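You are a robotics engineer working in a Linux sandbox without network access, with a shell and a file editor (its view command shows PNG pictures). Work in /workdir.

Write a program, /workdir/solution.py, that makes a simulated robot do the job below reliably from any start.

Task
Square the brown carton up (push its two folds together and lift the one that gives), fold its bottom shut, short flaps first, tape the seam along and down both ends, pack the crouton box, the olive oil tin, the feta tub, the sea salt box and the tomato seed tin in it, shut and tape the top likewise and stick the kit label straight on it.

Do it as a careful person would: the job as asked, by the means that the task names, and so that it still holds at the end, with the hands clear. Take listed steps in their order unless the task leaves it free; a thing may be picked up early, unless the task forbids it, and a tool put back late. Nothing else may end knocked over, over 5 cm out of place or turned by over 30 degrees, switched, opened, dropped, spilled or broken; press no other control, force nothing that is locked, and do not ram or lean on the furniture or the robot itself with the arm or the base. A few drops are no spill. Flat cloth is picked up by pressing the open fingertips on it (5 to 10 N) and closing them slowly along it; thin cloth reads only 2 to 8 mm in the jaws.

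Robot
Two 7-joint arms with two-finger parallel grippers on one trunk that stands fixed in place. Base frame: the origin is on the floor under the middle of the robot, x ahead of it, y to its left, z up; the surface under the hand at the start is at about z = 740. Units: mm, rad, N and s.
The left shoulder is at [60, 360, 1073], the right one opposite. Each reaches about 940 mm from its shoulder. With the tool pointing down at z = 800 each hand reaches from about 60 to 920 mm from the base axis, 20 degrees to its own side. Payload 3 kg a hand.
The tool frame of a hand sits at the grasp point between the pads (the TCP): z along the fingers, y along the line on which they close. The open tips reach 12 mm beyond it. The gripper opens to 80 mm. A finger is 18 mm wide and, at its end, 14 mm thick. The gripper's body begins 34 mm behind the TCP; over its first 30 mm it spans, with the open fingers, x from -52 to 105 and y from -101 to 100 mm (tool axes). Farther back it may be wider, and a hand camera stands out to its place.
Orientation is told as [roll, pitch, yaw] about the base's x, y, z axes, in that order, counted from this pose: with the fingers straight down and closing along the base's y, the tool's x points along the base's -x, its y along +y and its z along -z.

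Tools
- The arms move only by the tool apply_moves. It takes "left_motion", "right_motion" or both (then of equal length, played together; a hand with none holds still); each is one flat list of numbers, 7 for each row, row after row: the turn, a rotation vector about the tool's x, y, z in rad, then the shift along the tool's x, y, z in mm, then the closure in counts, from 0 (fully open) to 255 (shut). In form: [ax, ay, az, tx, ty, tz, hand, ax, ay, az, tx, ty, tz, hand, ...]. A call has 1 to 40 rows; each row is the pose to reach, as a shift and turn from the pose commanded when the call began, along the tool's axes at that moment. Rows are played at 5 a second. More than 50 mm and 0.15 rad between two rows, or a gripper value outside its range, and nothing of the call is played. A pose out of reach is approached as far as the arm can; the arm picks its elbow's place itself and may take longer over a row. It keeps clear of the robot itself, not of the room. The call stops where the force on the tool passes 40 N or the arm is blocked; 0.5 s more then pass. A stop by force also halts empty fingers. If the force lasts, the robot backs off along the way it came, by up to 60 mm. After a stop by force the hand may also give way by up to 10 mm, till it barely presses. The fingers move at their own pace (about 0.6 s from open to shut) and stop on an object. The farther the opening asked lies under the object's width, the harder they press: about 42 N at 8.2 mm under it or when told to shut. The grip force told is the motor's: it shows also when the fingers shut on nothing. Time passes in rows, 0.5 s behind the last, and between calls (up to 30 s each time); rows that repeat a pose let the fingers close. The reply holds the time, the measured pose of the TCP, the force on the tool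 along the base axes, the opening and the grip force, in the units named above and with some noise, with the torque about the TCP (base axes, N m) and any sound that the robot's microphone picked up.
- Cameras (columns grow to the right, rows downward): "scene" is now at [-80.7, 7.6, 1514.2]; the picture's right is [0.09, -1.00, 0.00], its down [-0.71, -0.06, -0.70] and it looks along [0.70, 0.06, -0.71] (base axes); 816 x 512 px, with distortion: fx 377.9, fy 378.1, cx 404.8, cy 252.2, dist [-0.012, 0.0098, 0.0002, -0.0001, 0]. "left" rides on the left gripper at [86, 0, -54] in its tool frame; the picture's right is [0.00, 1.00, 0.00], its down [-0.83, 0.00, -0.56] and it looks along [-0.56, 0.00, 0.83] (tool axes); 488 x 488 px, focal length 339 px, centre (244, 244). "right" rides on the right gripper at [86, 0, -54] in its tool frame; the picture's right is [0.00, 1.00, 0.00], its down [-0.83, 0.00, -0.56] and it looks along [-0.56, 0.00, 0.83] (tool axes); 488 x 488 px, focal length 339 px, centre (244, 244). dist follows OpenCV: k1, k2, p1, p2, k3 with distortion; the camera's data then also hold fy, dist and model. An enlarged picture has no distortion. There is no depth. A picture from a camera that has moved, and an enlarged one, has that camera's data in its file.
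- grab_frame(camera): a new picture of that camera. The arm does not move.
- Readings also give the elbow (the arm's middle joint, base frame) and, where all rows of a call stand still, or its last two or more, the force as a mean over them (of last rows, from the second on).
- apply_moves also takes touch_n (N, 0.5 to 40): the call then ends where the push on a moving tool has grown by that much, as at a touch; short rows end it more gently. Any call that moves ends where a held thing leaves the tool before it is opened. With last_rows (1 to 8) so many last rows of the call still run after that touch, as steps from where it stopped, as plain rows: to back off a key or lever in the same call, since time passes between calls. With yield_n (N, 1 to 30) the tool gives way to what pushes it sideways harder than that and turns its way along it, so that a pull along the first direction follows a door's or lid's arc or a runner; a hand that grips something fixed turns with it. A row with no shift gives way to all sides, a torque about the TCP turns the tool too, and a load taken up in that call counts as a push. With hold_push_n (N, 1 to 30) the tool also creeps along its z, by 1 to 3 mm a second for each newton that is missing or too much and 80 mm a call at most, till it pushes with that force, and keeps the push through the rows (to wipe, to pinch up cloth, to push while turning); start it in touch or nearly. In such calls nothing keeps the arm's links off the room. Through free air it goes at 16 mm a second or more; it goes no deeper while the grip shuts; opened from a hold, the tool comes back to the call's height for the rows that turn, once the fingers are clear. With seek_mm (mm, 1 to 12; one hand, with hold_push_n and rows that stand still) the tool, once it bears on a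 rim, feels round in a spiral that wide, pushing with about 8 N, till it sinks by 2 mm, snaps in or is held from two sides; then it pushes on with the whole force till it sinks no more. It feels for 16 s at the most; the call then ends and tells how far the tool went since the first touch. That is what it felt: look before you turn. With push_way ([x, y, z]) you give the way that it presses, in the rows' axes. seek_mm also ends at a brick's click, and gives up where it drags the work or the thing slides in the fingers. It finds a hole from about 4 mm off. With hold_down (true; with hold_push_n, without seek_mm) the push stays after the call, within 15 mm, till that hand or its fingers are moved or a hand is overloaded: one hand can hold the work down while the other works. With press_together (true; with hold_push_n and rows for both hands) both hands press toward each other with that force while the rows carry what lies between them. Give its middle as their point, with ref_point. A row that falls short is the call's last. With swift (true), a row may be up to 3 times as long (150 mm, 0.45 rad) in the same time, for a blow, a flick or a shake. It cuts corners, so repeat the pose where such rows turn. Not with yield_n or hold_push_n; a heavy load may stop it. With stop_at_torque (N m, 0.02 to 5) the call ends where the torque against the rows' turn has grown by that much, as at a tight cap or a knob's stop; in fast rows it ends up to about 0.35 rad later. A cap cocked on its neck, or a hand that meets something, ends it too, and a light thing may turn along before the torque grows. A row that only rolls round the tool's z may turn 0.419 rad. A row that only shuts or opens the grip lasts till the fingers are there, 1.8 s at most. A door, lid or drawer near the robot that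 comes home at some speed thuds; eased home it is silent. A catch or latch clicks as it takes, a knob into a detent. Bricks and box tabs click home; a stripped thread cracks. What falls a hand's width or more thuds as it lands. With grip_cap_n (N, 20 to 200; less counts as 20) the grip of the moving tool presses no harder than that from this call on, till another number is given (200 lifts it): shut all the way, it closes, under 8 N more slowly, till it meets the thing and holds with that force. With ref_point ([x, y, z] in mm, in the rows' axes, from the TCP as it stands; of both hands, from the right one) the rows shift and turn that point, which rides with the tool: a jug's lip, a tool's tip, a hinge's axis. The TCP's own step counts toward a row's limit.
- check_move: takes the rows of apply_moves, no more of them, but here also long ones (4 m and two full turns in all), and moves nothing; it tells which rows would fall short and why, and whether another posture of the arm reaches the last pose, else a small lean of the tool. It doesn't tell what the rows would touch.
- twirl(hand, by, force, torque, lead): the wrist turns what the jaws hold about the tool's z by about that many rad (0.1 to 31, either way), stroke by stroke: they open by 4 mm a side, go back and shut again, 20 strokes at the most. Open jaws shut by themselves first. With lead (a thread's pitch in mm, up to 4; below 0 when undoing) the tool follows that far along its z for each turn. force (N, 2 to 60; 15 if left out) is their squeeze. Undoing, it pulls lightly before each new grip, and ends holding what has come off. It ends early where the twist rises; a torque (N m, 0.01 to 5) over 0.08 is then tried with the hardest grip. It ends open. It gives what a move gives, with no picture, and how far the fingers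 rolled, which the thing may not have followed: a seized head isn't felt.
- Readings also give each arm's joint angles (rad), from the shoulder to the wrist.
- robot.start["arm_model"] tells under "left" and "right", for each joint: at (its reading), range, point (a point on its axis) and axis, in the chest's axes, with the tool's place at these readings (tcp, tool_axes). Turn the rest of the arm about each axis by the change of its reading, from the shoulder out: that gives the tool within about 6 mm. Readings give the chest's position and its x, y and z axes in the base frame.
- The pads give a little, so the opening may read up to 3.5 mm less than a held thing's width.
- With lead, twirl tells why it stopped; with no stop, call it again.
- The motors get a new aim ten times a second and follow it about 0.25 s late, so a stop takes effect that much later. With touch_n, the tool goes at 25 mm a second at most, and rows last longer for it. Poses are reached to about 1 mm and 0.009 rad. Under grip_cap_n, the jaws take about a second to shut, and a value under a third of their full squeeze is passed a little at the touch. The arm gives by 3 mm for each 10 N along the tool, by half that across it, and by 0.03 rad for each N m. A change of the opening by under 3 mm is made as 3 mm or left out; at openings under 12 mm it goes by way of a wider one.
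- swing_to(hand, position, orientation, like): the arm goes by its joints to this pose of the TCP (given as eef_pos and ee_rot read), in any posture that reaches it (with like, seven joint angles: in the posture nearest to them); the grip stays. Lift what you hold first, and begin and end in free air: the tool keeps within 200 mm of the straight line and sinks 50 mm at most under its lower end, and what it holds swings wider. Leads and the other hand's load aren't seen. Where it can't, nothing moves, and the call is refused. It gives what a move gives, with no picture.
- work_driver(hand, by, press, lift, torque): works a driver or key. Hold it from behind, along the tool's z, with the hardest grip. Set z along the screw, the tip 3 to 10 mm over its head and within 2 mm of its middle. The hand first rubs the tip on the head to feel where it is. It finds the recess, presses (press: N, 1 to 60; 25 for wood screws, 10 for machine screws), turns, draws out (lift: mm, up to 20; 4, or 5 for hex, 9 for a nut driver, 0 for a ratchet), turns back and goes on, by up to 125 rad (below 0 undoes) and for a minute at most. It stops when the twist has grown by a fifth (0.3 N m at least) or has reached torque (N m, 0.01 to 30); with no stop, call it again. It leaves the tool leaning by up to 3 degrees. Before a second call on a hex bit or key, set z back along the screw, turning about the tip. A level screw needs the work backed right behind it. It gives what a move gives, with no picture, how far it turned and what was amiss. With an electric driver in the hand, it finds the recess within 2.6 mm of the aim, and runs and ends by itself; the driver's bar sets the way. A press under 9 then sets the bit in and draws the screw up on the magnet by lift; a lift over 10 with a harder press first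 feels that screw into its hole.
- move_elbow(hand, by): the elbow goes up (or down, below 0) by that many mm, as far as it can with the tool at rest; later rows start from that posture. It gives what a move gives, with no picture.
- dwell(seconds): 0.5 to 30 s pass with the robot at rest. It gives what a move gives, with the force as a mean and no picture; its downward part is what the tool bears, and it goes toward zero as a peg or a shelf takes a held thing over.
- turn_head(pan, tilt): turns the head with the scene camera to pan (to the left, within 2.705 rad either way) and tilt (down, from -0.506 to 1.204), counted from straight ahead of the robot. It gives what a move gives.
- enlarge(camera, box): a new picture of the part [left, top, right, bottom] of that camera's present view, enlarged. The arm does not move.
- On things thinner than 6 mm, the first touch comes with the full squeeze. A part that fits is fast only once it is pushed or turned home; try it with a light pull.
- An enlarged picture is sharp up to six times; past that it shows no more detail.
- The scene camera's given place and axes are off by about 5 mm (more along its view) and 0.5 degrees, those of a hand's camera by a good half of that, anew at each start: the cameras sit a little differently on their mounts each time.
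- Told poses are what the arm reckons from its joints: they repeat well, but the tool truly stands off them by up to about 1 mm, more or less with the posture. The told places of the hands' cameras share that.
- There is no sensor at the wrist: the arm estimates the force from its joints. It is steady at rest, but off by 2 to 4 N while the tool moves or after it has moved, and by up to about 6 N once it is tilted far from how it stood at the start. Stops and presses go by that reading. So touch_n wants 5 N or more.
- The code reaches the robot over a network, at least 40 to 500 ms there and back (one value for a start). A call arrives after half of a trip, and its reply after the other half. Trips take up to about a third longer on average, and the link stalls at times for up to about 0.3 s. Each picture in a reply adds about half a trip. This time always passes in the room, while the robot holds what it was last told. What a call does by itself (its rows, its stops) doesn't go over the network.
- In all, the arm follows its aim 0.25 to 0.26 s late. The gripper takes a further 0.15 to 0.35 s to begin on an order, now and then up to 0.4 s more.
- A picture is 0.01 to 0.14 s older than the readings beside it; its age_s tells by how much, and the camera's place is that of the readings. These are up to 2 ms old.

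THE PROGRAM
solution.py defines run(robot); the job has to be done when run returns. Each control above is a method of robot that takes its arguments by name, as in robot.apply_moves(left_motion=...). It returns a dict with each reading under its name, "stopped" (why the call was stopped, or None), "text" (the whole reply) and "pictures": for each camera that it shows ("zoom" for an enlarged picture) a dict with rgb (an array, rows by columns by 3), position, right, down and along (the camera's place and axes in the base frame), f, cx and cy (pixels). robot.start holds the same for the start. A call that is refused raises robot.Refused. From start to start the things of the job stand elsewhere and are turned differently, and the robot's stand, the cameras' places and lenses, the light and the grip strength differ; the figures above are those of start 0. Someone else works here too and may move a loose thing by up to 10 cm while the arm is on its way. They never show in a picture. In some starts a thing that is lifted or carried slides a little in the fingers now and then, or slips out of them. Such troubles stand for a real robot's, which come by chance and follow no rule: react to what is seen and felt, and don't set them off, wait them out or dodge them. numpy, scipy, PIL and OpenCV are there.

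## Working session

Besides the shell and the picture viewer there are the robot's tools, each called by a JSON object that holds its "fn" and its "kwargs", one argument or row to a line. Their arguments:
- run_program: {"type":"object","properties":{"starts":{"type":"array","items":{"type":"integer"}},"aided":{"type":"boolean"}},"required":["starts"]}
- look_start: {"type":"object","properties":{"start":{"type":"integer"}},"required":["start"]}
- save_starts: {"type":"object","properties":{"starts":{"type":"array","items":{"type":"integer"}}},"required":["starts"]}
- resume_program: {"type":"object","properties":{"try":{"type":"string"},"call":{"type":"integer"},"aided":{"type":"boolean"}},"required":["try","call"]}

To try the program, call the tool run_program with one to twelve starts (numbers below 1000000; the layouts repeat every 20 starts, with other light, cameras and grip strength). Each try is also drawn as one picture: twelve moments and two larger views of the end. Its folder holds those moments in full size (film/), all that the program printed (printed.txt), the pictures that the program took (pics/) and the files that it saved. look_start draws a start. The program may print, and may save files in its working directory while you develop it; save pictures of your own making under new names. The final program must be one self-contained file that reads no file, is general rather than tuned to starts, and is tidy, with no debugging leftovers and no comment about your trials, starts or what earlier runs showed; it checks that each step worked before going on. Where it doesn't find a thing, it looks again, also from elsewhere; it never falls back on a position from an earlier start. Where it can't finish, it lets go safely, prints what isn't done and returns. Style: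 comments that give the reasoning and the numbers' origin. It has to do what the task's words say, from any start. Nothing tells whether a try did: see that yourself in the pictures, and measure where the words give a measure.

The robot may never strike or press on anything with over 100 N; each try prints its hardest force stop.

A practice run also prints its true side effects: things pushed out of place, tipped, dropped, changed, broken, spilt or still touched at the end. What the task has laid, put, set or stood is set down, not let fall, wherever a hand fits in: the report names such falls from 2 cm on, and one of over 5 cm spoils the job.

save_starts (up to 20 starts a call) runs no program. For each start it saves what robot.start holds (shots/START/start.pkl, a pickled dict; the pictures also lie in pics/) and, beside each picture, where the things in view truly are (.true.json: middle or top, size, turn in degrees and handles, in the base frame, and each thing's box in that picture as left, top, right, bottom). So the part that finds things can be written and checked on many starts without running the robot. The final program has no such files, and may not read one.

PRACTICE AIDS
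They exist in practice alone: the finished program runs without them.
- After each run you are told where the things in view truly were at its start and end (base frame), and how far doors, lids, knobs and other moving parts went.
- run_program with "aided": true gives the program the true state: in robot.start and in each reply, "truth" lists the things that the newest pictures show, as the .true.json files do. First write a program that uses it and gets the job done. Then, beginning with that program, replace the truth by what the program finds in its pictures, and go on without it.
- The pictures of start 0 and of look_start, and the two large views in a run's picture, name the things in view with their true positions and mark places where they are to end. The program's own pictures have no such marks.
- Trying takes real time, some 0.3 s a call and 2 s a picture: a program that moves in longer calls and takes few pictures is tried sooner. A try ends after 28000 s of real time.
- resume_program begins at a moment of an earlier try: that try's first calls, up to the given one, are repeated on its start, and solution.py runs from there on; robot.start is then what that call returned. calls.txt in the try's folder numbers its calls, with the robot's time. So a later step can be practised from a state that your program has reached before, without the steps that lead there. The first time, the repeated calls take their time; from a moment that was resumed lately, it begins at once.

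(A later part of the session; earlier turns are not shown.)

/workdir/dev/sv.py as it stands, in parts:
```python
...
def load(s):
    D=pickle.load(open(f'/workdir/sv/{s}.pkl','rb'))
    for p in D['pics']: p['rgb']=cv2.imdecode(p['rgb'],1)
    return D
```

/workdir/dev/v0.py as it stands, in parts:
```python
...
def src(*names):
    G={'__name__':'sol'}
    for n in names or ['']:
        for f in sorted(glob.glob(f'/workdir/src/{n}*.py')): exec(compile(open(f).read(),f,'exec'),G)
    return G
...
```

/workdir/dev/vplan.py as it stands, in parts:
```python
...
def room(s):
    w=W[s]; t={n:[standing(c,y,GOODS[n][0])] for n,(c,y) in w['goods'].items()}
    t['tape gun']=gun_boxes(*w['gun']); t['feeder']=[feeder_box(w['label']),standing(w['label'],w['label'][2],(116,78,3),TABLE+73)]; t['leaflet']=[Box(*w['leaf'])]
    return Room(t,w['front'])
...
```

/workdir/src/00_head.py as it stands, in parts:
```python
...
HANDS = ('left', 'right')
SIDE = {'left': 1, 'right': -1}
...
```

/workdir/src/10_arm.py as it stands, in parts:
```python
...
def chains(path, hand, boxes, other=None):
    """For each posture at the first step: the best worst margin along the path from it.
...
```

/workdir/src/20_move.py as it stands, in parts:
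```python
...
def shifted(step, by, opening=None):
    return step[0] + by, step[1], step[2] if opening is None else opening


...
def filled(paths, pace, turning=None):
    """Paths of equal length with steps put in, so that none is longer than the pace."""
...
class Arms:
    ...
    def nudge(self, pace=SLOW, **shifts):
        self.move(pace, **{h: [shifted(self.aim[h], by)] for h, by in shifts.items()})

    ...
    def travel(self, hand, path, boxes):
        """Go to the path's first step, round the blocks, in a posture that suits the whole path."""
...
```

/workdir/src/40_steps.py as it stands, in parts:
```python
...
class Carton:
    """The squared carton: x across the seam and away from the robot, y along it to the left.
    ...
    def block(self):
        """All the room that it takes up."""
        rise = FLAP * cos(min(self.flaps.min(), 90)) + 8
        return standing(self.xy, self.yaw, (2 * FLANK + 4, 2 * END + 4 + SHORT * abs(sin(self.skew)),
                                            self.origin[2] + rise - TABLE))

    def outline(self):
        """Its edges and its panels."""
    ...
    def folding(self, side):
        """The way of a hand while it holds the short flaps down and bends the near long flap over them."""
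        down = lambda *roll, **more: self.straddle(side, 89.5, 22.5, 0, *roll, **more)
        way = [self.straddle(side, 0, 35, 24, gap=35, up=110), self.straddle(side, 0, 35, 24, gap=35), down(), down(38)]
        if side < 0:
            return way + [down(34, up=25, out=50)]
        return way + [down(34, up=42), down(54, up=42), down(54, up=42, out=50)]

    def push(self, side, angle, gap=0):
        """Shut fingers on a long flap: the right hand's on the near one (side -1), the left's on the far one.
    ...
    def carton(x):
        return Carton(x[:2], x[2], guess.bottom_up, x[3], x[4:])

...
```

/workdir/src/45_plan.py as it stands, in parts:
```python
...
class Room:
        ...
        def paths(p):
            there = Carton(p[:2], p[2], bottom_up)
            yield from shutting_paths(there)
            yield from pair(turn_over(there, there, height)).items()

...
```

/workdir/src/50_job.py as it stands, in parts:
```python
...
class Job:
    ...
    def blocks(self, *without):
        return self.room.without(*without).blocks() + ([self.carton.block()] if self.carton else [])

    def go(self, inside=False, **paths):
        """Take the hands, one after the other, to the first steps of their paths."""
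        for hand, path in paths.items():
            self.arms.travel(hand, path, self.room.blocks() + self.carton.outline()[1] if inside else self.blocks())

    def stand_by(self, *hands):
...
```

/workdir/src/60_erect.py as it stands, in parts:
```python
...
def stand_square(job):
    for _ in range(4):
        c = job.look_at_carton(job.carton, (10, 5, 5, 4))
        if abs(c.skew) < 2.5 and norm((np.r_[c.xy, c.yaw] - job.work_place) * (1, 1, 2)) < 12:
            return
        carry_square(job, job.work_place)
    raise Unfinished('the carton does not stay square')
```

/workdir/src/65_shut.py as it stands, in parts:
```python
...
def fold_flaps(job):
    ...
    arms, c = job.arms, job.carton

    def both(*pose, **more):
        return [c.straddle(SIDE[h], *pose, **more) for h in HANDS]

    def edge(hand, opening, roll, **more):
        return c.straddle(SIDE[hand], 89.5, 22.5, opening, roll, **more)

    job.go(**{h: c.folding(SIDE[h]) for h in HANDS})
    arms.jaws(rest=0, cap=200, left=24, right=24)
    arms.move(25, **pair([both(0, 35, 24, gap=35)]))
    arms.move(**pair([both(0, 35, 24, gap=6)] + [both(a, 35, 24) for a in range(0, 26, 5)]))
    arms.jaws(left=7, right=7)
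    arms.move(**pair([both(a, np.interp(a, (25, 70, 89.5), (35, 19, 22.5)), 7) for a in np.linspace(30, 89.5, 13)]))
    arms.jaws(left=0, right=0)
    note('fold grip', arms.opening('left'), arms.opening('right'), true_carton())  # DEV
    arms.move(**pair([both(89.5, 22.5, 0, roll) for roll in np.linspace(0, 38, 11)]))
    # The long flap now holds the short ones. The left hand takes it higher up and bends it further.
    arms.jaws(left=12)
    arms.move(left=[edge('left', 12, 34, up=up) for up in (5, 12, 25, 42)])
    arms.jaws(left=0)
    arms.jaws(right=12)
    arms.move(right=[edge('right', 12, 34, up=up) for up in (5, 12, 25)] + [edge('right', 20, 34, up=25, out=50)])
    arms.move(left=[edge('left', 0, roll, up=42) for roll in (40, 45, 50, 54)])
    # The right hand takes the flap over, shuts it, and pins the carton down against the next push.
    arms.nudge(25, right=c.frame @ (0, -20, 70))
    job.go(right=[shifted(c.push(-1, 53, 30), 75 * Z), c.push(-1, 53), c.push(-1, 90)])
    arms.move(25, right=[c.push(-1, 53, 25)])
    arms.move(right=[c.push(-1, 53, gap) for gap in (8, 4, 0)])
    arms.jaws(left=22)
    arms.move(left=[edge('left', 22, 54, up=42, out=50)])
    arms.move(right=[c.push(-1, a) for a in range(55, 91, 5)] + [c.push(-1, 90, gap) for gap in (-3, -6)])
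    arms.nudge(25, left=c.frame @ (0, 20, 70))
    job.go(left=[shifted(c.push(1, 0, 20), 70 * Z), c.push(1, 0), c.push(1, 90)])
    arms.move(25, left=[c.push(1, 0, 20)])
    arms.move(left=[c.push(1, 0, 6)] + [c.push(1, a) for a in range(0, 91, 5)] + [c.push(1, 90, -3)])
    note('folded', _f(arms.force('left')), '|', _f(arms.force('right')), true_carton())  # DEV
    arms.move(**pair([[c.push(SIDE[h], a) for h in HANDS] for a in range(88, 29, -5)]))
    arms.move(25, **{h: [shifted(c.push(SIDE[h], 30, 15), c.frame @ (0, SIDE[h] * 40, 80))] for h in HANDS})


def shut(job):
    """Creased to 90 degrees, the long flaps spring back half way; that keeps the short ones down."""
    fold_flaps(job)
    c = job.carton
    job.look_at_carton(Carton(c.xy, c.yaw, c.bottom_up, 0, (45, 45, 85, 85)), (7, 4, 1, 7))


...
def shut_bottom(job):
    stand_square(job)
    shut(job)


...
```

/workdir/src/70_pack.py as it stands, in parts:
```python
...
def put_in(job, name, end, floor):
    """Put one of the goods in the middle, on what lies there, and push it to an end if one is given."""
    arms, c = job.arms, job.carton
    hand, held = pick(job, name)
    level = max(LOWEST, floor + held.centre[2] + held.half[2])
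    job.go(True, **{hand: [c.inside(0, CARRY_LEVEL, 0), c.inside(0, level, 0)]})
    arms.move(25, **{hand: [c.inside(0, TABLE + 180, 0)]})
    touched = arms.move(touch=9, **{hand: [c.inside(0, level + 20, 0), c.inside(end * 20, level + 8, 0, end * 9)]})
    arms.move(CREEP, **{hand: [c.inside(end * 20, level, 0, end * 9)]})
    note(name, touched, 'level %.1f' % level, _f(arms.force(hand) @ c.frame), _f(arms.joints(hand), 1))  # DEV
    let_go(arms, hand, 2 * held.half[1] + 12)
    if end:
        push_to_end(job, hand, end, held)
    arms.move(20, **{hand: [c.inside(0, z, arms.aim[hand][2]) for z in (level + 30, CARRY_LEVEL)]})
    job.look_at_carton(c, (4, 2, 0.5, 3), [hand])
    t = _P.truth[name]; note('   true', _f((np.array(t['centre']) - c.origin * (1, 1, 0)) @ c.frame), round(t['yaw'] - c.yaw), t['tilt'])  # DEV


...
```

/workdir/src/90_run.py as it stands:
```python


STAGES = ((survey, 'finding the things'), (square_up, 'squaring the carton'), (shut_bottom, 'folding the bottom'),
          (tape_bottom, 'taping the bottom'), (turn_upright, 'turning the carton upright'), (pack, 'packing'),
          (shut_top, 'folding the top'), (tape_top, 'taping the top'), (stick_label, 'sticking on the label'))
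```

```bash
cd /workdir && cat src/45_plan.py && cat dev/build.py
```

```text
# ---------------------------------------------------------------------------------------------
# Choosing where to work

ROOM_NEEDED = 14  # between a hand and a thing: twice what the pictures and the arm may be off
WRIST_SKIN = np.array([(48 * cos(a), 48 * sin(a), z) for a in range(0, 360, 20) for z in range(-240, -110, 20)])


def underside(steps, boxes=()):
    """The lowest points, one for each 8 mm square, of the hands at the steps and of the blocks."""
    p = np.concatenate([np.r_[hand_points(s), s[0] + WRIST_SKIN @ s[1].T] for s in steps] + [skin(b) for b in boxes])
    p = p[p[:, 2].argsort()]
    return p[np.unique((p[:, :2] / 8).round(), axis=0, return_index=True)[1]]


def spread_out(points, places):
    """Points given about the origin, at each of the places (x, y, yaw)."""
    return points @ np.swapaxes(rz(places[:, 2]), 1, 2) + np.c_[places[:, :2], 0 * places[:, 2]][:, None]


def grid_of(xs, ys, yaws):
    return np.array(list(itertools.product(xs, ys, yaws)), float)


def margin(paths):
    """The least margin of the arms along paths, given as pairs of a hand and its steps."""
    least = 1
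    for hand, path in paths:
        found = chains(filled([path], 80, 0.3)[0], hand, ())[1]
        least = min(least, found.max() if len(found) else -1)
        if least < 0:
            break
    return least


def shutting_paths(c):
    yield 'left', [c.push(1, 0, 30), c.push(1, 90)]
    yield 'right', [placed(GUN_GRIP, *c.gun(*way)) for way in TAPE_WAY]
    yield from ((h, c.folding(SIDE[h])) for h in HANDS)


def grasp(box, turned=0, along=0, depth=17, spare=14):
    """Jaws from above across one of the goods, their tips this far below its top."""
    return box.at((along, 0, box.half[2] + 12 - depth)), box.axes @ rz(turned) @ DOWN, min(80, 2 * box.half[1] + spare)


class Choice:
    """A place with its cost, the goods that are in the way there, and the room that is needed."""

    def __init__(self, place, cost, hinder, zone):
        self.place, self.cost, self.hinder, self.zone = place, cost, hinder, zone


class Room:
    """What stands on the table, as lists of blocks by name, and the choice of places between it."""

    def __init__(self, things, front):
        self.things, self.front = things, front

    def without(self, *names):
        return Room({name: boxes for name, boxes in self.things.items() if name not in names}, self.front)

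    def blocks(self):
        return [box for boxes in self.things.values() for box in boxes]

    def gap(self, points):
        return min(box.distance(points).min() for box in self.blocks())

    def crowding(self, points, places, need=ROOM_NEEDED):
        """For each thing, by how much it is too near to the points at each of the places."""
        short = {}
        for name, boxes in self.things.items():
            gap = np.full(len(places), float(need))
            for box in boxes:
                low = points[points[:, 2] < box.corners()[:, 2].max() + need]
                if len(low):
                    close = np.flatnonzero(norm(places[:, :2] - box.centre[:2])
                                           < norm(low[:, :2]).max() + norm(box.half) + need)
                    for i in np.array_split(close, len(close) // 100 + 1):
                        gap[i] = np.minimum(gap[i], box.distance(spread_out(low, places[i])).min(1, initial=need))
            short[name] = need - gap
        return short

    def sweeping(self, size, start, places):
        """Like crowding, for a block that is slid to the places. It may stay as near as it lies now."""
        rim = skin(standing((0, 0), 0, size))
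        rim = rim[(oblong(rim[:, :2], 0, size[:2]) > -1) & (rim[:, 2] > TABLE + size[2] - 1)]
        rim[:, 2] = TABLE + 10
        now = self.crowding(rim, start[None], 8)
        along = [self.crowding(rim, start + (places - start) * part, 8) for part in (0.2, 0.4, 0.7, 1)]
        return {name: 6 * np.maximum(0, np.max([a[name] for a in along], 0) - now[name] - 1) for name in now}

    def overhang(self, places, size):
        """The cost of standing with a footprint of this size within 15 mm of the table's edge."""
        depth = size[0] / 2 * np.abs(cos(places[:, 2])) + size[1] / 2 * np.abs(sin(places[:, 2]))
        return 20 * np.maximum(0, self.front + 15 + depth - places[:, 0])

    def choose(self, places, cost, zone, paths, *more):
        """The cheapest place. Too little room costs, and so does a margin in the joints under 0.2 rad.

        To set one of the goods aside costs as much as 100. more: further results of crowding.
        """
        short = self.crowding(zone, places)
        for name, s in itertools.chain(*(m.items() for m in more)):
            short[name] = np.maximum(short[name], s)
        for name, s in short.items():
            cost = cost + (np.where(s > 3, 100, 10 * s) if name in GOODS else 15 * s + 3 * s * s)
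        best, least = None, np.inf
        for i in np.argsort(cost)[:150]:
            if cost[i] >= least:
                break
            m = margin(paths(places[i]))
            if m > 0.03 and cost[i] + 600 * max(0, 0.2 - m) < least:
                best, least = i, cost[i] + 600 * max(0, 0.2 - m)
        if best is None:
            raise Unfinished('there is no room on the table to work in')
        return Choice(places[best], least, {name for name in short if name in GOODS and short[name][best] > 3},
                      spread_out(zone, places[best:best + 1])[0])

    def for_squaring(self, flat):
        """Where to square the carton, which can be slid there."""
        places = np.r_[[flat], flat * (1, 1, 0) + grid_of(range(-200, 61, 20), range(-120, 221, 20),
                                                          np.unique([-8, 0, 8, round(flat[2])]))]
        way = norm((places - flat) * (1, 1, 2))
        steps = [s for angle in (2, 20, 55, 75, 100, 126) for s in folds((0, 0, 0), angle)] + folds((0, 0, 0), 2, gap=9)
        choice = self.choose(places, 0.3 * way + 30 * (way > 0) + self.overhang(places, (130, 413)), underside(steps),
                             lambda p: pair([folds(p, angle) for angle in (2, 55, 90, 126)]).items(),
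                             self.sweeping((275, 413, 13), flat, places))
        choice.zone = np.concatenate([choice.zone] + [skin(flat_block(p)) for p in np.linspace(flat, choice.place, 4)])
        return choice

    def for_carton(self, height, bottom_up, places=None):
        """Where the carton is to stand before or after it is turned over with a grip at this height."""
        if places is None:
            places = grid_of(range(470, 691, 20), range(-240, 141, 20), range(0, 31, 5))
        c = Carton((0, 0), 0, bottom_up)
        roll, level = (0, height) if bottom_up else (180, 2 * TABLE + 190 - height)
        zone = underside([s for gap in (0, 20) for s in wall_grip(Z * level, 0, roll, gap)],
                         [standing((0, 0), 0, (200, 262, 10)), standing((0, 0), 0, (310, 250, 10), TABLE + 180)])
        # By the time that the top is shut the goods are inside, and for the tape the gun is in the hand.
        folding = self.without(*GOODS).crowding(underside(c.folding(1) + c.folding(-1) + [c.push(1, 0, 30)]), places)
        guns = [c.gun(*way) for way in TAPE_WAY]
        taping = self.without('tape gun', *GOODS).crowding(
            underside([placed(GUN_GRIP, *g) for g in guns], [b for g in guns for b in gun_boxes(*g)]), places)

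        def paths(p):
            there = Carton(p[:2], p[2], bottom_up)
            yield from shutting_paths(there)
            yield from pair(turn_over(there, there, height)).items()

        # The arms have most freedom with the carton about here.
        cost = norm((places - (575, -60, 18)) * (0.25, 0.1, 1.5)) + self.overhang(places, (2 * FLANK, 2 * END))
        return self.choose(places, cost, zone, paths, folding, taping)

    def for_turning(self, start=None):
        """The height of the grip, and the places before and after the carton is turned over."""
        options = []
        for height in (850, 865, 880):
            after = self.for_carton(height, False)
            options.append((height, self.without(*after.hinder).for_carton(height, True, start), after))
        return min(options, key=lambda o: o[1].cost + o[2].cost)

    def for_tube(self, goal):
        """Where to stand the tube on end, before it is squared and carried to its goal."""
        places = goal * (1, 1, 0) + grid_of(range(-80, 81, 20), range(-100, 101, 20), range(20, 51, 10))
        zone = underside([s for steps in tube_release((0, 0), 0) for s in steps],
                         [standing((0, 0), -44, (200, 300, 10)), standing((0, 0), -64, (130, 385, 10))])
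        cost = norm((places - np.r_[goal[:2], 45]) * (0.2, 0.2, 1)) + self.overhang(places - (0, 0, 44), (200, 300))
        return self.choose(places, cost, zone, lambda p: pair(tube_turn(p[:2], p[2]) + tube_release(p[:2], p[2])).items())

    def for_good(self, box, avoid, sliding=False):
        """A place (x, y, yaw) near one of the goods where it can be grasped, clear of the points to avoid."""
        start = np.r_[box.centre[:2], box.yaw()]
        if sliding:
            places = start + grid_of(range(-120, 121, 15), range(-120, 121, 15), [0])
        else:
            places = start + grid_of(range(-300, 301, 25), range(-300, 301, 25), range(-60, 91, 30))
        own = standing((0, 0), 0, 2 * box.half)
        short = [self.crowding(underside([grasp(own, turned)], [own]), places) for turned in (0, 180)]
        cost = 50 * np.minimum(*[sum(s.values()) for s in short]) + norm((places - start) * (1, 1, 0.3))
        if sliding:
            cost += 20 * sum(self.sweeping(2 * box.half, start, places).values())
        rim = spread_out(own.corners()[::2] * (1, 1, 0) + TABLE * Z, places)
        rim = np.concatenate([rim, (rim + rim[:, [1, 3, 0, 2]]) / 2], 1)
        nearest = cKDTree(avoid[avoid[:, 2] < TABLE + 60][:, :2]).query(rim[..., :2])[0].min(1)
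        cost += 30 * np.maximum(0, 35 - nearest) + self.overhang(places, 2 * box.half + 30)
        # A hand reaches well up to 700 mm from its shoulder.
        cost += 10 * np.maximum(0, np.hypot(places[:, 0] - SHOULDER[0], np.abs(places[:, 1]) + SHOULDER[1]) - 700)
        return places[cost.argmin()]
"""build.py [--final] [--from RUN_DIR STAGE] [--until STAGE] [--extra FILE] [--set PYTHON]"""
import sys,glob,base64,zlib,pickle
a=sys.argv[1:]; opt=lambda k,n=1:a[a.index(k)+1:a.index(k)+1+n] if k in a else None
s=''.join(open(f).read() for f in sorted(glob.glob('/workdir/src/*.py')))
if '--final' in a: s=''.join(l for l in s.splitlines(True) if not l.rstrip().endswith('# DEV'))
else:
    state=None
    if opt('--from',2):
        run,stage=opt('--from',2); d=glob.glob(f'/workdir/runs/{run}*')[0]; raw=open(f'{d}/ck_{stage}.pkl','rb').read()
        state=base64.b64encode(zlib.compress(raw)).decode(); print('resume',d.split('/')[-1],'call',pickle.loads(raw)['calls'])
    s+=f'\nSTATE={state!r}\nUNTIL={(opt("--until") or [None])[0]!r}\n'+open('/workdir/dev/harness.py').read()
    if opt('--extra'): s+='\n'+open(opt('--extra')[0]).read()
    if opt('--set'): s+='\n'+opt('--set')[0]+'\n'
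compile(s,'solution.py','exec'); open('/workdir/solution.py','w').write(s)
```

```bash
cd /workdir && python3 - <<'E'
import re
def sub(f,a,b):
    s=open(f).read(); assert s.count(a)==1,(f,a,s.count(a)); open(f,'w').write(s.replace(a,b))
sub('src/50_job.py','''    def go(self, inside=False, **paths):
        """Take the hands, one after the other, to the first steps of their paths."""
        for hand, path in paths.items():
            self.arms.travel(hand, path, self.room.blocks() + self.carton.outline()[1] if inside else self.blocks())
''','''    def go(self, **paths):
        """Take the hands, one after the other, to the first steps of their paths."""
        for hand, path in paths.items():
            self.arms.travel(hand, path, self.room.blocks() + (self.carton.outline()[1] if self.carton else []))
''')
sub('src/70_pack.py','job.go(True, **','job.go(**')
sub('src/65_shut.py','''    job.go(**{h: c.folding(SIDE[h]) for h in HANDS})
''','''    job.go(**{h: c.folding(SIDE[h]) for h in HANDS})
''')
sub('src/65_shut.py','''    arms.nudge(25, right=c.frame @ (0, -20, 70))
''','''    c.flaps[:] = 54, 0, 88, 88
    arms.nudge(25, right=c.frame @ (0, -20, 70))
''')
sub('src/65_shut.py','''    arms.nudge(25, left=c.frame @ (0, 20, 70))
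''','''    c.flaps[0] = 90
    arms.nudge(25, left=c.frame @ (0, 20, 70))
''')
sub('src/65_shut.py','''    stand_square(job)
    shut(job)
''','''    shut(job)
''')
sub('src/90_run.py',"(square_up, 'squaring the carton'), ","(square_up, 'squaring the carton'), (stand_square, 'squaring the carton'),\n          ")
E
cat > dev/sub.py <<'E'
def sub(f,a,b):
    f='/workdir/src/'+f if not f.startswith('/') else f
    import glob; f=glob.glob(f+'*')[0]
    s=open(f).read(); assert s.count(a)==1,(f,a,s.count(a)); open(f,'w').write(s.replace(a,b))
E
cat > /tmp/t.py <<'E'
from v0 import *
G=src(); n=__name__; globals().update(G)
c=Carton((611,21),20.5,True,0,(54,0,88,88))
for h,path in (('right',[shifted(c.push(-1, 53, 30), 75 * Z), c.push(-1, 53), c.push(-1, 90)]),('left',[shifted(c.push(1, 0, 20), 70 * Z), c.push(1, 0), c.push(1, 90)])):
  for B in ([],[c.block()],c.outline()[1]):
    q,m=chains(filled([path],60,.25)[0],h,B); print(h,len(B),m.max().round(2))
E
./py /tmp/t.py; python3 - <<'E'
import pickle
d=pickle.load(open('/workdir/runs/065_start0/ck_shut_bottom.pkl','rb')); d['stage']='stand_square'; pickle.dump(d,open('/workdir/runs/065_start0/ck_stand_square.pkl','wb'))
E
./py dev/build.py --from 065 stand_square --set "Job.gun_grip=None"
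```

```text
right 0 0.82
right 1 -0.03
right 8 0.66
left 0 1.08
left 1 0.06
left 8 0.31
resume 065_start0 call 67
```

{"fn": "resume_program", "kwargs": {
  "try": "065_start0",
  "call": 67,
  "aided": true
}}

```text
start 0: the program ran to its end; ended at 334 s after 130 calls; force stops 0; side effects: kit carton back bottom is still touched; kit carton front bottom is still touched; kit gun is still touched; picture: runs/067_start0/film.png
truly, at the start (base frame, mm): brown carton middle [610.0, 75.0, 742.0], turned -96.0 degrees; crouton box middle [492.0, 321.0, 760.0], turned -22.0 degrees; brown carton inside top [565.0, 80.0, 828.0], turned -96.0 degrees; olive oil tin middle [587.0, 469.0, 756.0], turned -142.0 degrees; feta tub middle [619.0, 351.0, 758.0], turned -16.0 degrees; sea salt box middle [459.0, 484.0, 756.0], turned -13.0 degrees; tomato seed tin middle [615.0, -459.0, 751.0], turned -80.0 degrees; kit label middle [745.0, 386.0, 815.0], turned -123.0 degrees; brown carton back bottom flap middle [499.0, -84.0, 752.0], turned to 0.0 degrees (shut 90.0, open 0.0); brown carton right bottom flap middle [499.0, -120.0, 745.0], turned to -0.0 degrees (shut 90.0, open 0.0); brown carton back wall middle [592.0, -94.0, 752.0], turned to 178.0 degrees (shut 90.0, open 0.0); brown carton front bottom flap middle [516.0, 85.0, 742.0], turned to 0.0 degrees (shut 90.0, open 0.0); brown carton left bottom flap middle [524.0, 119.0, 749.0], turned to 0.0 degrees (shut 90.0, open 0.0); folded green t-shirt middle [566.0, 685.0, 771.0], turned -89.0 degrees; brown carton left wall middle [613.0, 110.0, 749.0], turned to 2.0 degrees (shut 90.0, open 0.0); brown carton back top flap middle [686.0, -103.0, 752.0], turned to 0.0 degrees (shut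 90.0, open 0.0)
truly, at the end (base frame, mm): brown carton middle [524.0, -4.0, 886.0], turned -65.0 degrees; crouton box middle [492.0, 321.0, 760.0], turned -22.0 degrees; brown carton inside top [600.0, 37.0, 930.0], turned -65.0 degrees; olive oil tin middle [587.0, 469.0, 756.0], turned -142.0 degrees; feta tub middle [619.0, 351.0, 758.0], turned -16.0 degrees; sea salt box middle [459.0, 484.0, 756.0], turned -13.0 degrees; tomato seed tin middle [615.0, -459.0, 751.0], turned -80.0 degrees; brown carton left bottom flap middle [567.0, 107.0, 926.0], turned to 89.7 degrees (shut 90.0, open 0.0); green tape gun middle [688.0, -144.0, 1022.0], turned 120.0 degrees; brown carton left wall middle [551.0, 143.0, 876.0], turned to 89.6 degrees (shut 90.0, open 0.0); brown carton back bottom flap middle [640.0, 55.0, 938.0], turned to 88.1 degrees (shut 90.0, open 0.0); brown carton front bottom flap middle [561.0, 19.0, 937.0], turned to 88.8 degrees (shut 90.0, open 0.0); brown carton back wall middle [681.0, 69.0, 886.0], turned to 90.4 degrees (shut 90.0, open 0.0); brown carton left top flap middle [554.0, 136.0, 786.0], turned to 0.0 degrees (shut 90.0, open 0.0); brown carton right bottom flap middle [634.0, -34.0, 939.0], turned to 89.7 degrees (shut 90.0, open 0.0); brown carton right wall middle [654.0, -77.0, 896.0], turned to 89.6 degrees (shut 90.0, open 0.0)
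truly, parts that move: brown carton back bottom flap turns from 90 (shut) to 0 (open) degrees: 0 at the start, 0 to 90.3 on the way, 88.1 at the end; brown carton right bottom flap turns from 90 (shut) to 0 (open) degrees: -0 at the start, -0 to 99.2 on the way, 89.7 at the end; brown carton back wall turns from 90 (shut) to 0 (open) degrees: 178 at the start, 78.3 to 178 on the way, 90.4 at the end; brown carton front bottom flap turns from 90 (shut) to 0 (open) degrees: 0 at the start, -0.1 to 90.3 on the way, 88.8 at the end; brown carton left bottom flap turns from 90 (shut) to 0 (open) degrees: 0 at the start, 0 to 101.4 on the way, 89.7 at the end; brown carton left wall turns from 90 (shut) to 0 (open) degrees: 2 at the start, 2 to 101.7 on the way, 89.6 at the end; brown carton back top flap turns from 90 (shut) to 0 (open) degrees: 0 at the start, 0 to 2.6 on the way, 1 at the end; brown carton right wall turns from 90 (shut) to 0 (open) degrees: 101.6 at the start, 87.8 to 101.7 on the way, 89.6 at the end
carton 554 22 1.0 11.5 -0 -0 -0 0 q0.69 TRUE C 469 2 876 y-89 t90 bw=78 lw=102 rw=102
carton 611 19 20.4 -0.3 -0 0 0 0 q0.67 TRUE C 528 -12 876 y-70 t90 bw=90 lw=90 rbf=1 rw=90
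fold grip 3.4 3.4 TRUE C 529 -11 876 y-70 t90 bw=90 ftf=-1 lbf=81 lw=88 rbf=77 rw=88
folded 3 4 13 | -4 -0 14 TRUE C 533 -11 876 y-66 t90 bbf=90 btf=3 bw=90 fbf=90 ftf=-3 lbf=90 lw=90 rbf=90 rw=90
carton 611 24 24.5 -0.9 51 45 85 87 q0.61 TRUE C 531 -13 876 y-65 t90 bbf=45 btf=1 bw=90 fbf=52 ftf=-1 lbf=88 lw=90 rbf=87 rw=90
held -174.4 -49.8 F -0 1 -5 | 2 2 12 
FAILED in tape_bottom call 196 Unfinished('the roller does not meet the carton') ['tape_bottom:1944', 'tape:1933', 'lay_tape:1888']
calls 197 refused 0 t 334.1
```

```bash
cd /workdir && sed -n '/##### tape_bottom/,$p' runs/067_start0/log.txt | grep -v 'swing<' | cut -c1-200 | tail -32; ls runs/067_start0 runs/067_start0/film | head -40
```

```text
160 move<jaws<take_gun<tape<tape_bottom t288.9 l:544 197 1088 F 0 0 2 o80 r:549 -303 774 F -1 -1 5 o22
161 move<nudge<take_gun<tape<tape_bottom t290.3 l:544 197 1088 F 0 0 2 o80 r:549 -304 804 F 2 0 -4 o22
162 move<nudge<take_gun<tape<tape_bottom t292.6 l:545 197 1088 F 0 0 2 o80 r:551 -303 884 F 0 2 -4 o22
167 move<travel<go<lay_tape<tape<tape_bottom t303.0 l:545 197 1088 F 0 0 2 o80 r:698 -181 1053 F 2 0 -5 o22
168 hand<lay_tape<tape<tape_bottom 
169 hand<lay_tape<tape<tape_bottom 
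170 scene<lay_tape<tape<tape_bottom 
175 move<travel<go<lay_tape<tape<tape_bottom t311.4 l:562 134 1046 F 0 2 2 o64 r:698 -181 1053 F 0 1 -4 o22
176 move<lay_tape<tape<tape_bottom t312.8 l:561 133 999 F 2 1 4 o64 r:698 -181 1053 F -1 1 -5 o22
177 move<lay_tape<tape<tape_bottom t315.1 l:562 133 946 F 2 2 12 o64 r:698 -181 1053 F -0 1 -5 o22
178 move<settle<lay_tape<tape<tape_bottom t316.1 l:562 134 945 F 1 3 12 o64 r:698 -181 1053 F -0 1 -5 o22
# held -174.4 -49.8 F -0 1 -5 | 2 2 12 
179 move<lay_tape<tape<tape_bottom t317.4 l:562 134 945 F 1 3 12 o64 r:689 -159 1058 F 0 -1 -3 o22
180 move<lay_tape<tape<tape_bottom t318.8 l:562 134 945 F 1 3 12 o64 r:685 -151 1058 F 0 -1 -5 o22
181 move<press<lay_tape<tape<tape_bottom t319.8 l:562 134 945 F 1 3 12 o64 r:684 -148 1058 F 1 -1 -5 o22
182 move<press<lay_tape<tape<tape_bottom t320.7 l:562 134 945 F 1 3 12 o64 r:684 -147 1058 F 1 -2 -6 o22
183 move<press<lay_tape<tape<tape_bottom t321.7 l:562 134 945 F 1 3 12 o64 r:683 -146 1058 F 2 -1 -6 o22
184 move<press<lay_tape<tape<tape_bottom t322.6 l:562 134 945 F 1 3 12 o64 r:682 -144 1058 F 2 -1 -6 o22
185 move<press<lay_tape<tape<tape_bottom t323.6 l:562 134 945 F 1 3 12 o64 r:682 -143 1058 F 2 -0 -7 o22
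186 move<press<lay_tape<tape<tape_bottom t324.5 l:562 134 945 F 1 3 12 o64 r:681 -141 1058 F 3 -1 -4 o22
187 move<press<lay_tape<tape<tape_bottom t325.5 l:562 134 945 F 1 3 12 o64 r:681 -141 1058 F 3 -1 -4 o22
188 move<press<lay_tape<tape<tape_bottom t326.4 l:562 134 945 F 1 3 12 o64 r:680 -139 1058 F 3 -2 -3 o22
189 move<press<lay_tape<tape<tape_bottom t327.4 l:562 134 945 F 1 3 12 o64 r:680 -139 1058 F 3 -1 -4 o22
190 move<press<lay_tape<tape<tape_bottom t328.3 l:562 134 945 F 1 3 12 o64 r:679 -137 1058 F 3 -2 -4 o22
191 move<press<lay_tape<tape<tape_bottom t329.3 l:562 134 945 F 1 3 12 o64 r:679 -136 1058 F 2 -2 -3 o22
192 move<press<lay_tape<tape<tape_bottom t330.2 l:562 134 945 F 1 4 12 o64 r:678 -136 1058 F 2 -3 -4 o22
193 move<press<lay_tape<tape<tape_bottom t331.2 l:562 134 945 F 0 4 12 o64 r:678 -134 1058 F 2 -4 -4 o22
194 move<press<lay_tape<tape<tape_bottom t332.2 l:562 134 945 F 1 4 12 o64 r:678 -134 1058 F 2 -4 -4 o22
195 move<press<lay_tape<tape<tape_bottom t333.1 l:562 134 945 F 0 4 12 o64 r:678 -134 1058 F 2 -4 -4 o22
196 move<press<lay_tape<tape<tape_bottom t334.1 l:562 134 945 F 0 4 12 o64 r:678 -133 1058 F 2 -4 -5 o22
# FAILED in tape_bottom call 196 Unfinished('the roller does not meet the carton') ['tape_bottom:1944', 'tape:1933', 'lay_tape:1888']
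197 film 
runs/067_start0:
calls.txt
ck_shut_bottom.pkl
ck_stand_square.pkl
ck_tape_bottom.pkl
f0197_fail.png
film
film.png
log.txt
pics
printed.txt
solution.py
views.pkl

runs/067_start0/film:
00_125s.png
01_141s.png
02_149s.png
03_170s.png
04_190s.png
05_200s.png
06_225s.png
07_238s.png
08_268s.png
09_297s.png
10_315s.png
11_334s.png
```

View /workdir/runs/067_start0/film.png

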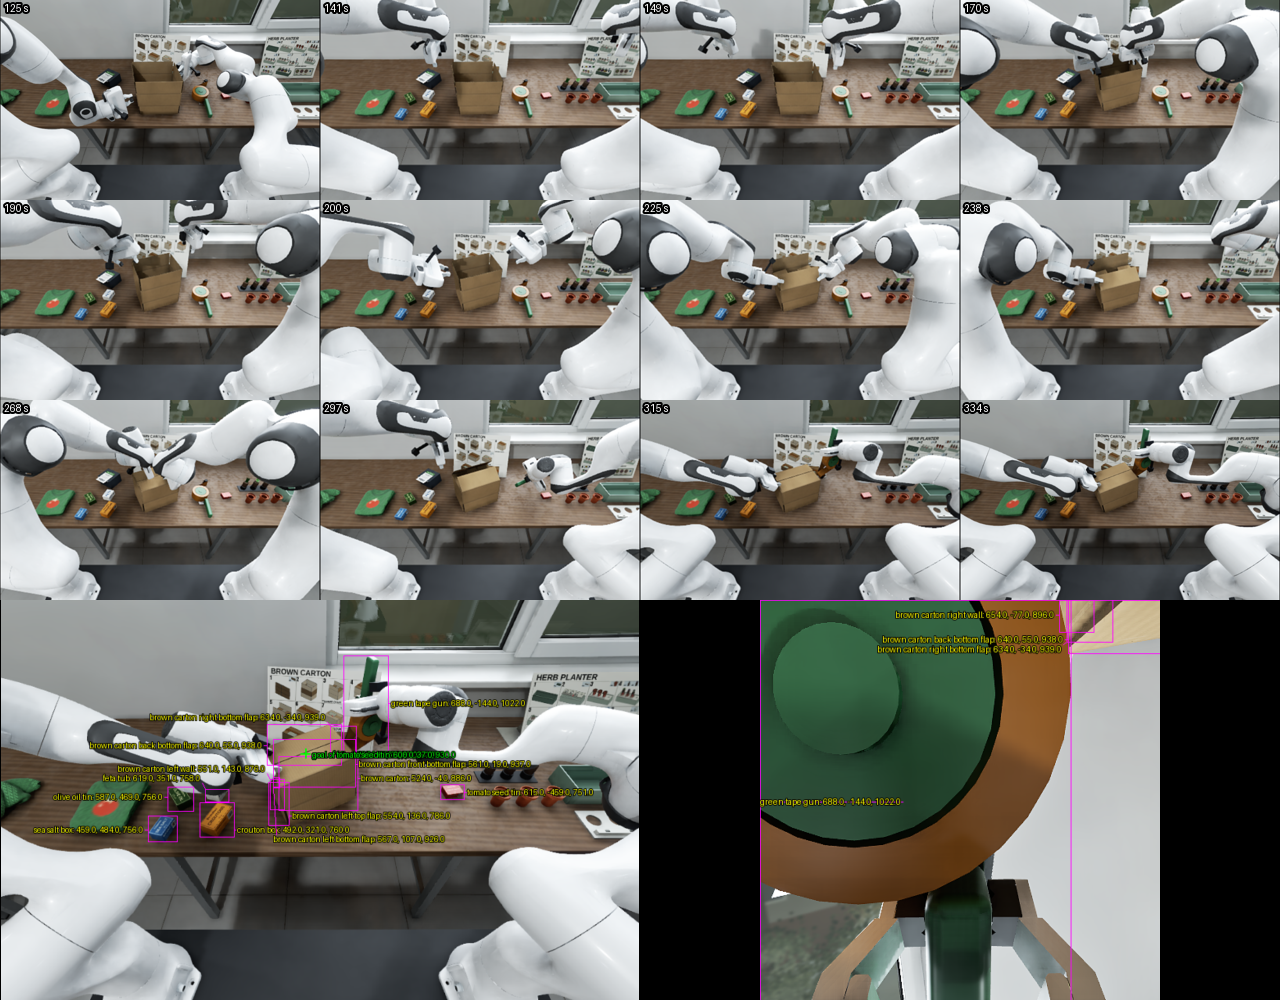

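```bash
cd /workdir && cat dev/tape.py | head -70; for r in 043 045; do echo == $r; cut -c1-170 runs/${r}*/printed.txt | head -30; done
```

```text
BETA=25
GRIP=np.array([-176,34.8,5.])
RG=Ry(-rad(BETA))@R0@Rz(np.pi)
def gunpose(o,G,g=255): return np.array(o,float)+G@GRIP,G@RG,g
def gunat(k,al,h,an,x=0):
    an=rad(an); a=np.array([0,np.sin(an),-np.cos(an)]); kk=np.array([-1.,0,0]); G=np.c_[a,np.cross(kk,a),kk]
    return gunpose(k.O+k.Q@[x,al,7.5+h],k.Q@G)
def holdpose(k,al,h,x=0,g=0,yaw=-90):
    return k.W([x,al,7.5+12+h],Rz(rad(yaw))@R0,g)
GUNB=np.array([[0,0,0,35],[-105,60,0,62],[-50,25,0,45],[-220,35,0,25],[-275,35,0,25]],float)
def gunload(): return np.c_[(GUNB[:,:3]-GRIP)@RG,GUNB[:,3]]
def heard(b): return ' '.join(l[7:] for l in b.last['text'].split('\n') if l.startswith('heard'))
def roller(b,k):
    p,R=b.pose('right'); return k.Q.T@(p-(R@RG.T)@GRIP-k.O)-[0,0,7.5]
def leanhold(k,al,h,lean=50,g=60):
    R=Rx(-rad(lean))@Rz(rad(-90))@R0
    sup=abs(R[2,2])*7.5+abs(R[2,0])*4.5+4.5
    return k.W([0,al,7.5+sup+h],R,g)
== 043
in -134.0 -44.0 F -0.7 0.5 o 22.0 
p-131 -134.0 -45.0 F -1.1 1.0 o 22.0 
p-129 -134.0 -45.0 F -2.5 -1.4 o 22.0 
p-127 -134.0 -46.0 F -3.7 -0.2 o 22.0 rip
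h-30 -132.0 -30.0 F -2.2 -0.7 o 22.0 rip
h-15 -131.0 -15.0 F -3.0 -1.4 o 22.0 
h-5 -132.0 -5.0 F -1.2 -0.1 o 22.0 
c20 -130.0 1.0 F -0.6 2.0 o 22.0 rip
c45 -126.0 4.0 F 1.1 -0.3 o 22.0 
c70 -125.0 7.0 F -0.4 0.6 o 22.0 
c90 -125.0 7.0 F -0.3 0.8 o 22.0 
top -90.0 9.0 F 0.5 9.1 o 22.0 rip
off -91.0 70.0 F 0.4 0.5 o 22.0 
end t 185.3 l:422 41 943 F -2 -3 26 o61 r:532 -178 1172 F 3 -0 -4 o22
     C 393 -92 876 y-62 t90; bbf=90; bw=90; fbf=90; ftf=1; lbf=90; lw=90; rbf=90
== 045
out 194.0 9.0 F 1.8 0.9 o 22.0 
d15 194.0 -10.0 F 1.4 0.2 o 22.0 
d25 192.0 -23.0 F 3.0 0.5 o 22.0 
d32 189.0 -31.0 F -0.2 -0.9 o 22.0 
d38 186.0 -37.0 F 0.4 -0.1 o 22.0 
d44 182.0 -44.0 F 3.5 0.3 o 22.0 
d50 179.0 -46.0 F 5.0 7.5 o 22.0 
d56 171.0 -55.0 F 0.1 1.5 o 22.0 
cut t 219.0 l:283 301 1138 F -1 -3 2 o61 r:407 71 1051 F 2 -1 -2 o22
     C 404 -114 876 y-62 t90; bbf=90; fbf=90; ftf=1; lbf=90; lw=90
off 99.0 87.0 F 2.4 0.4 o 22.0 snap
end t 221.2 l:283 300 1138 F -1 -2 2 o61 r:441 7 1193 F 1 1 -4 o22
     C 404 -114 876 y-62 t90; bbf=90; bw=90; fbf=90; ftf=1; lbf=90; lw=90
[[-0.8, -1.5, 0.2, 3.0, 1.0, 1.8, -1.7], [-1.0, 1.2, 2.1, 2.5, -2.1, 1.2, 1.4]]
```

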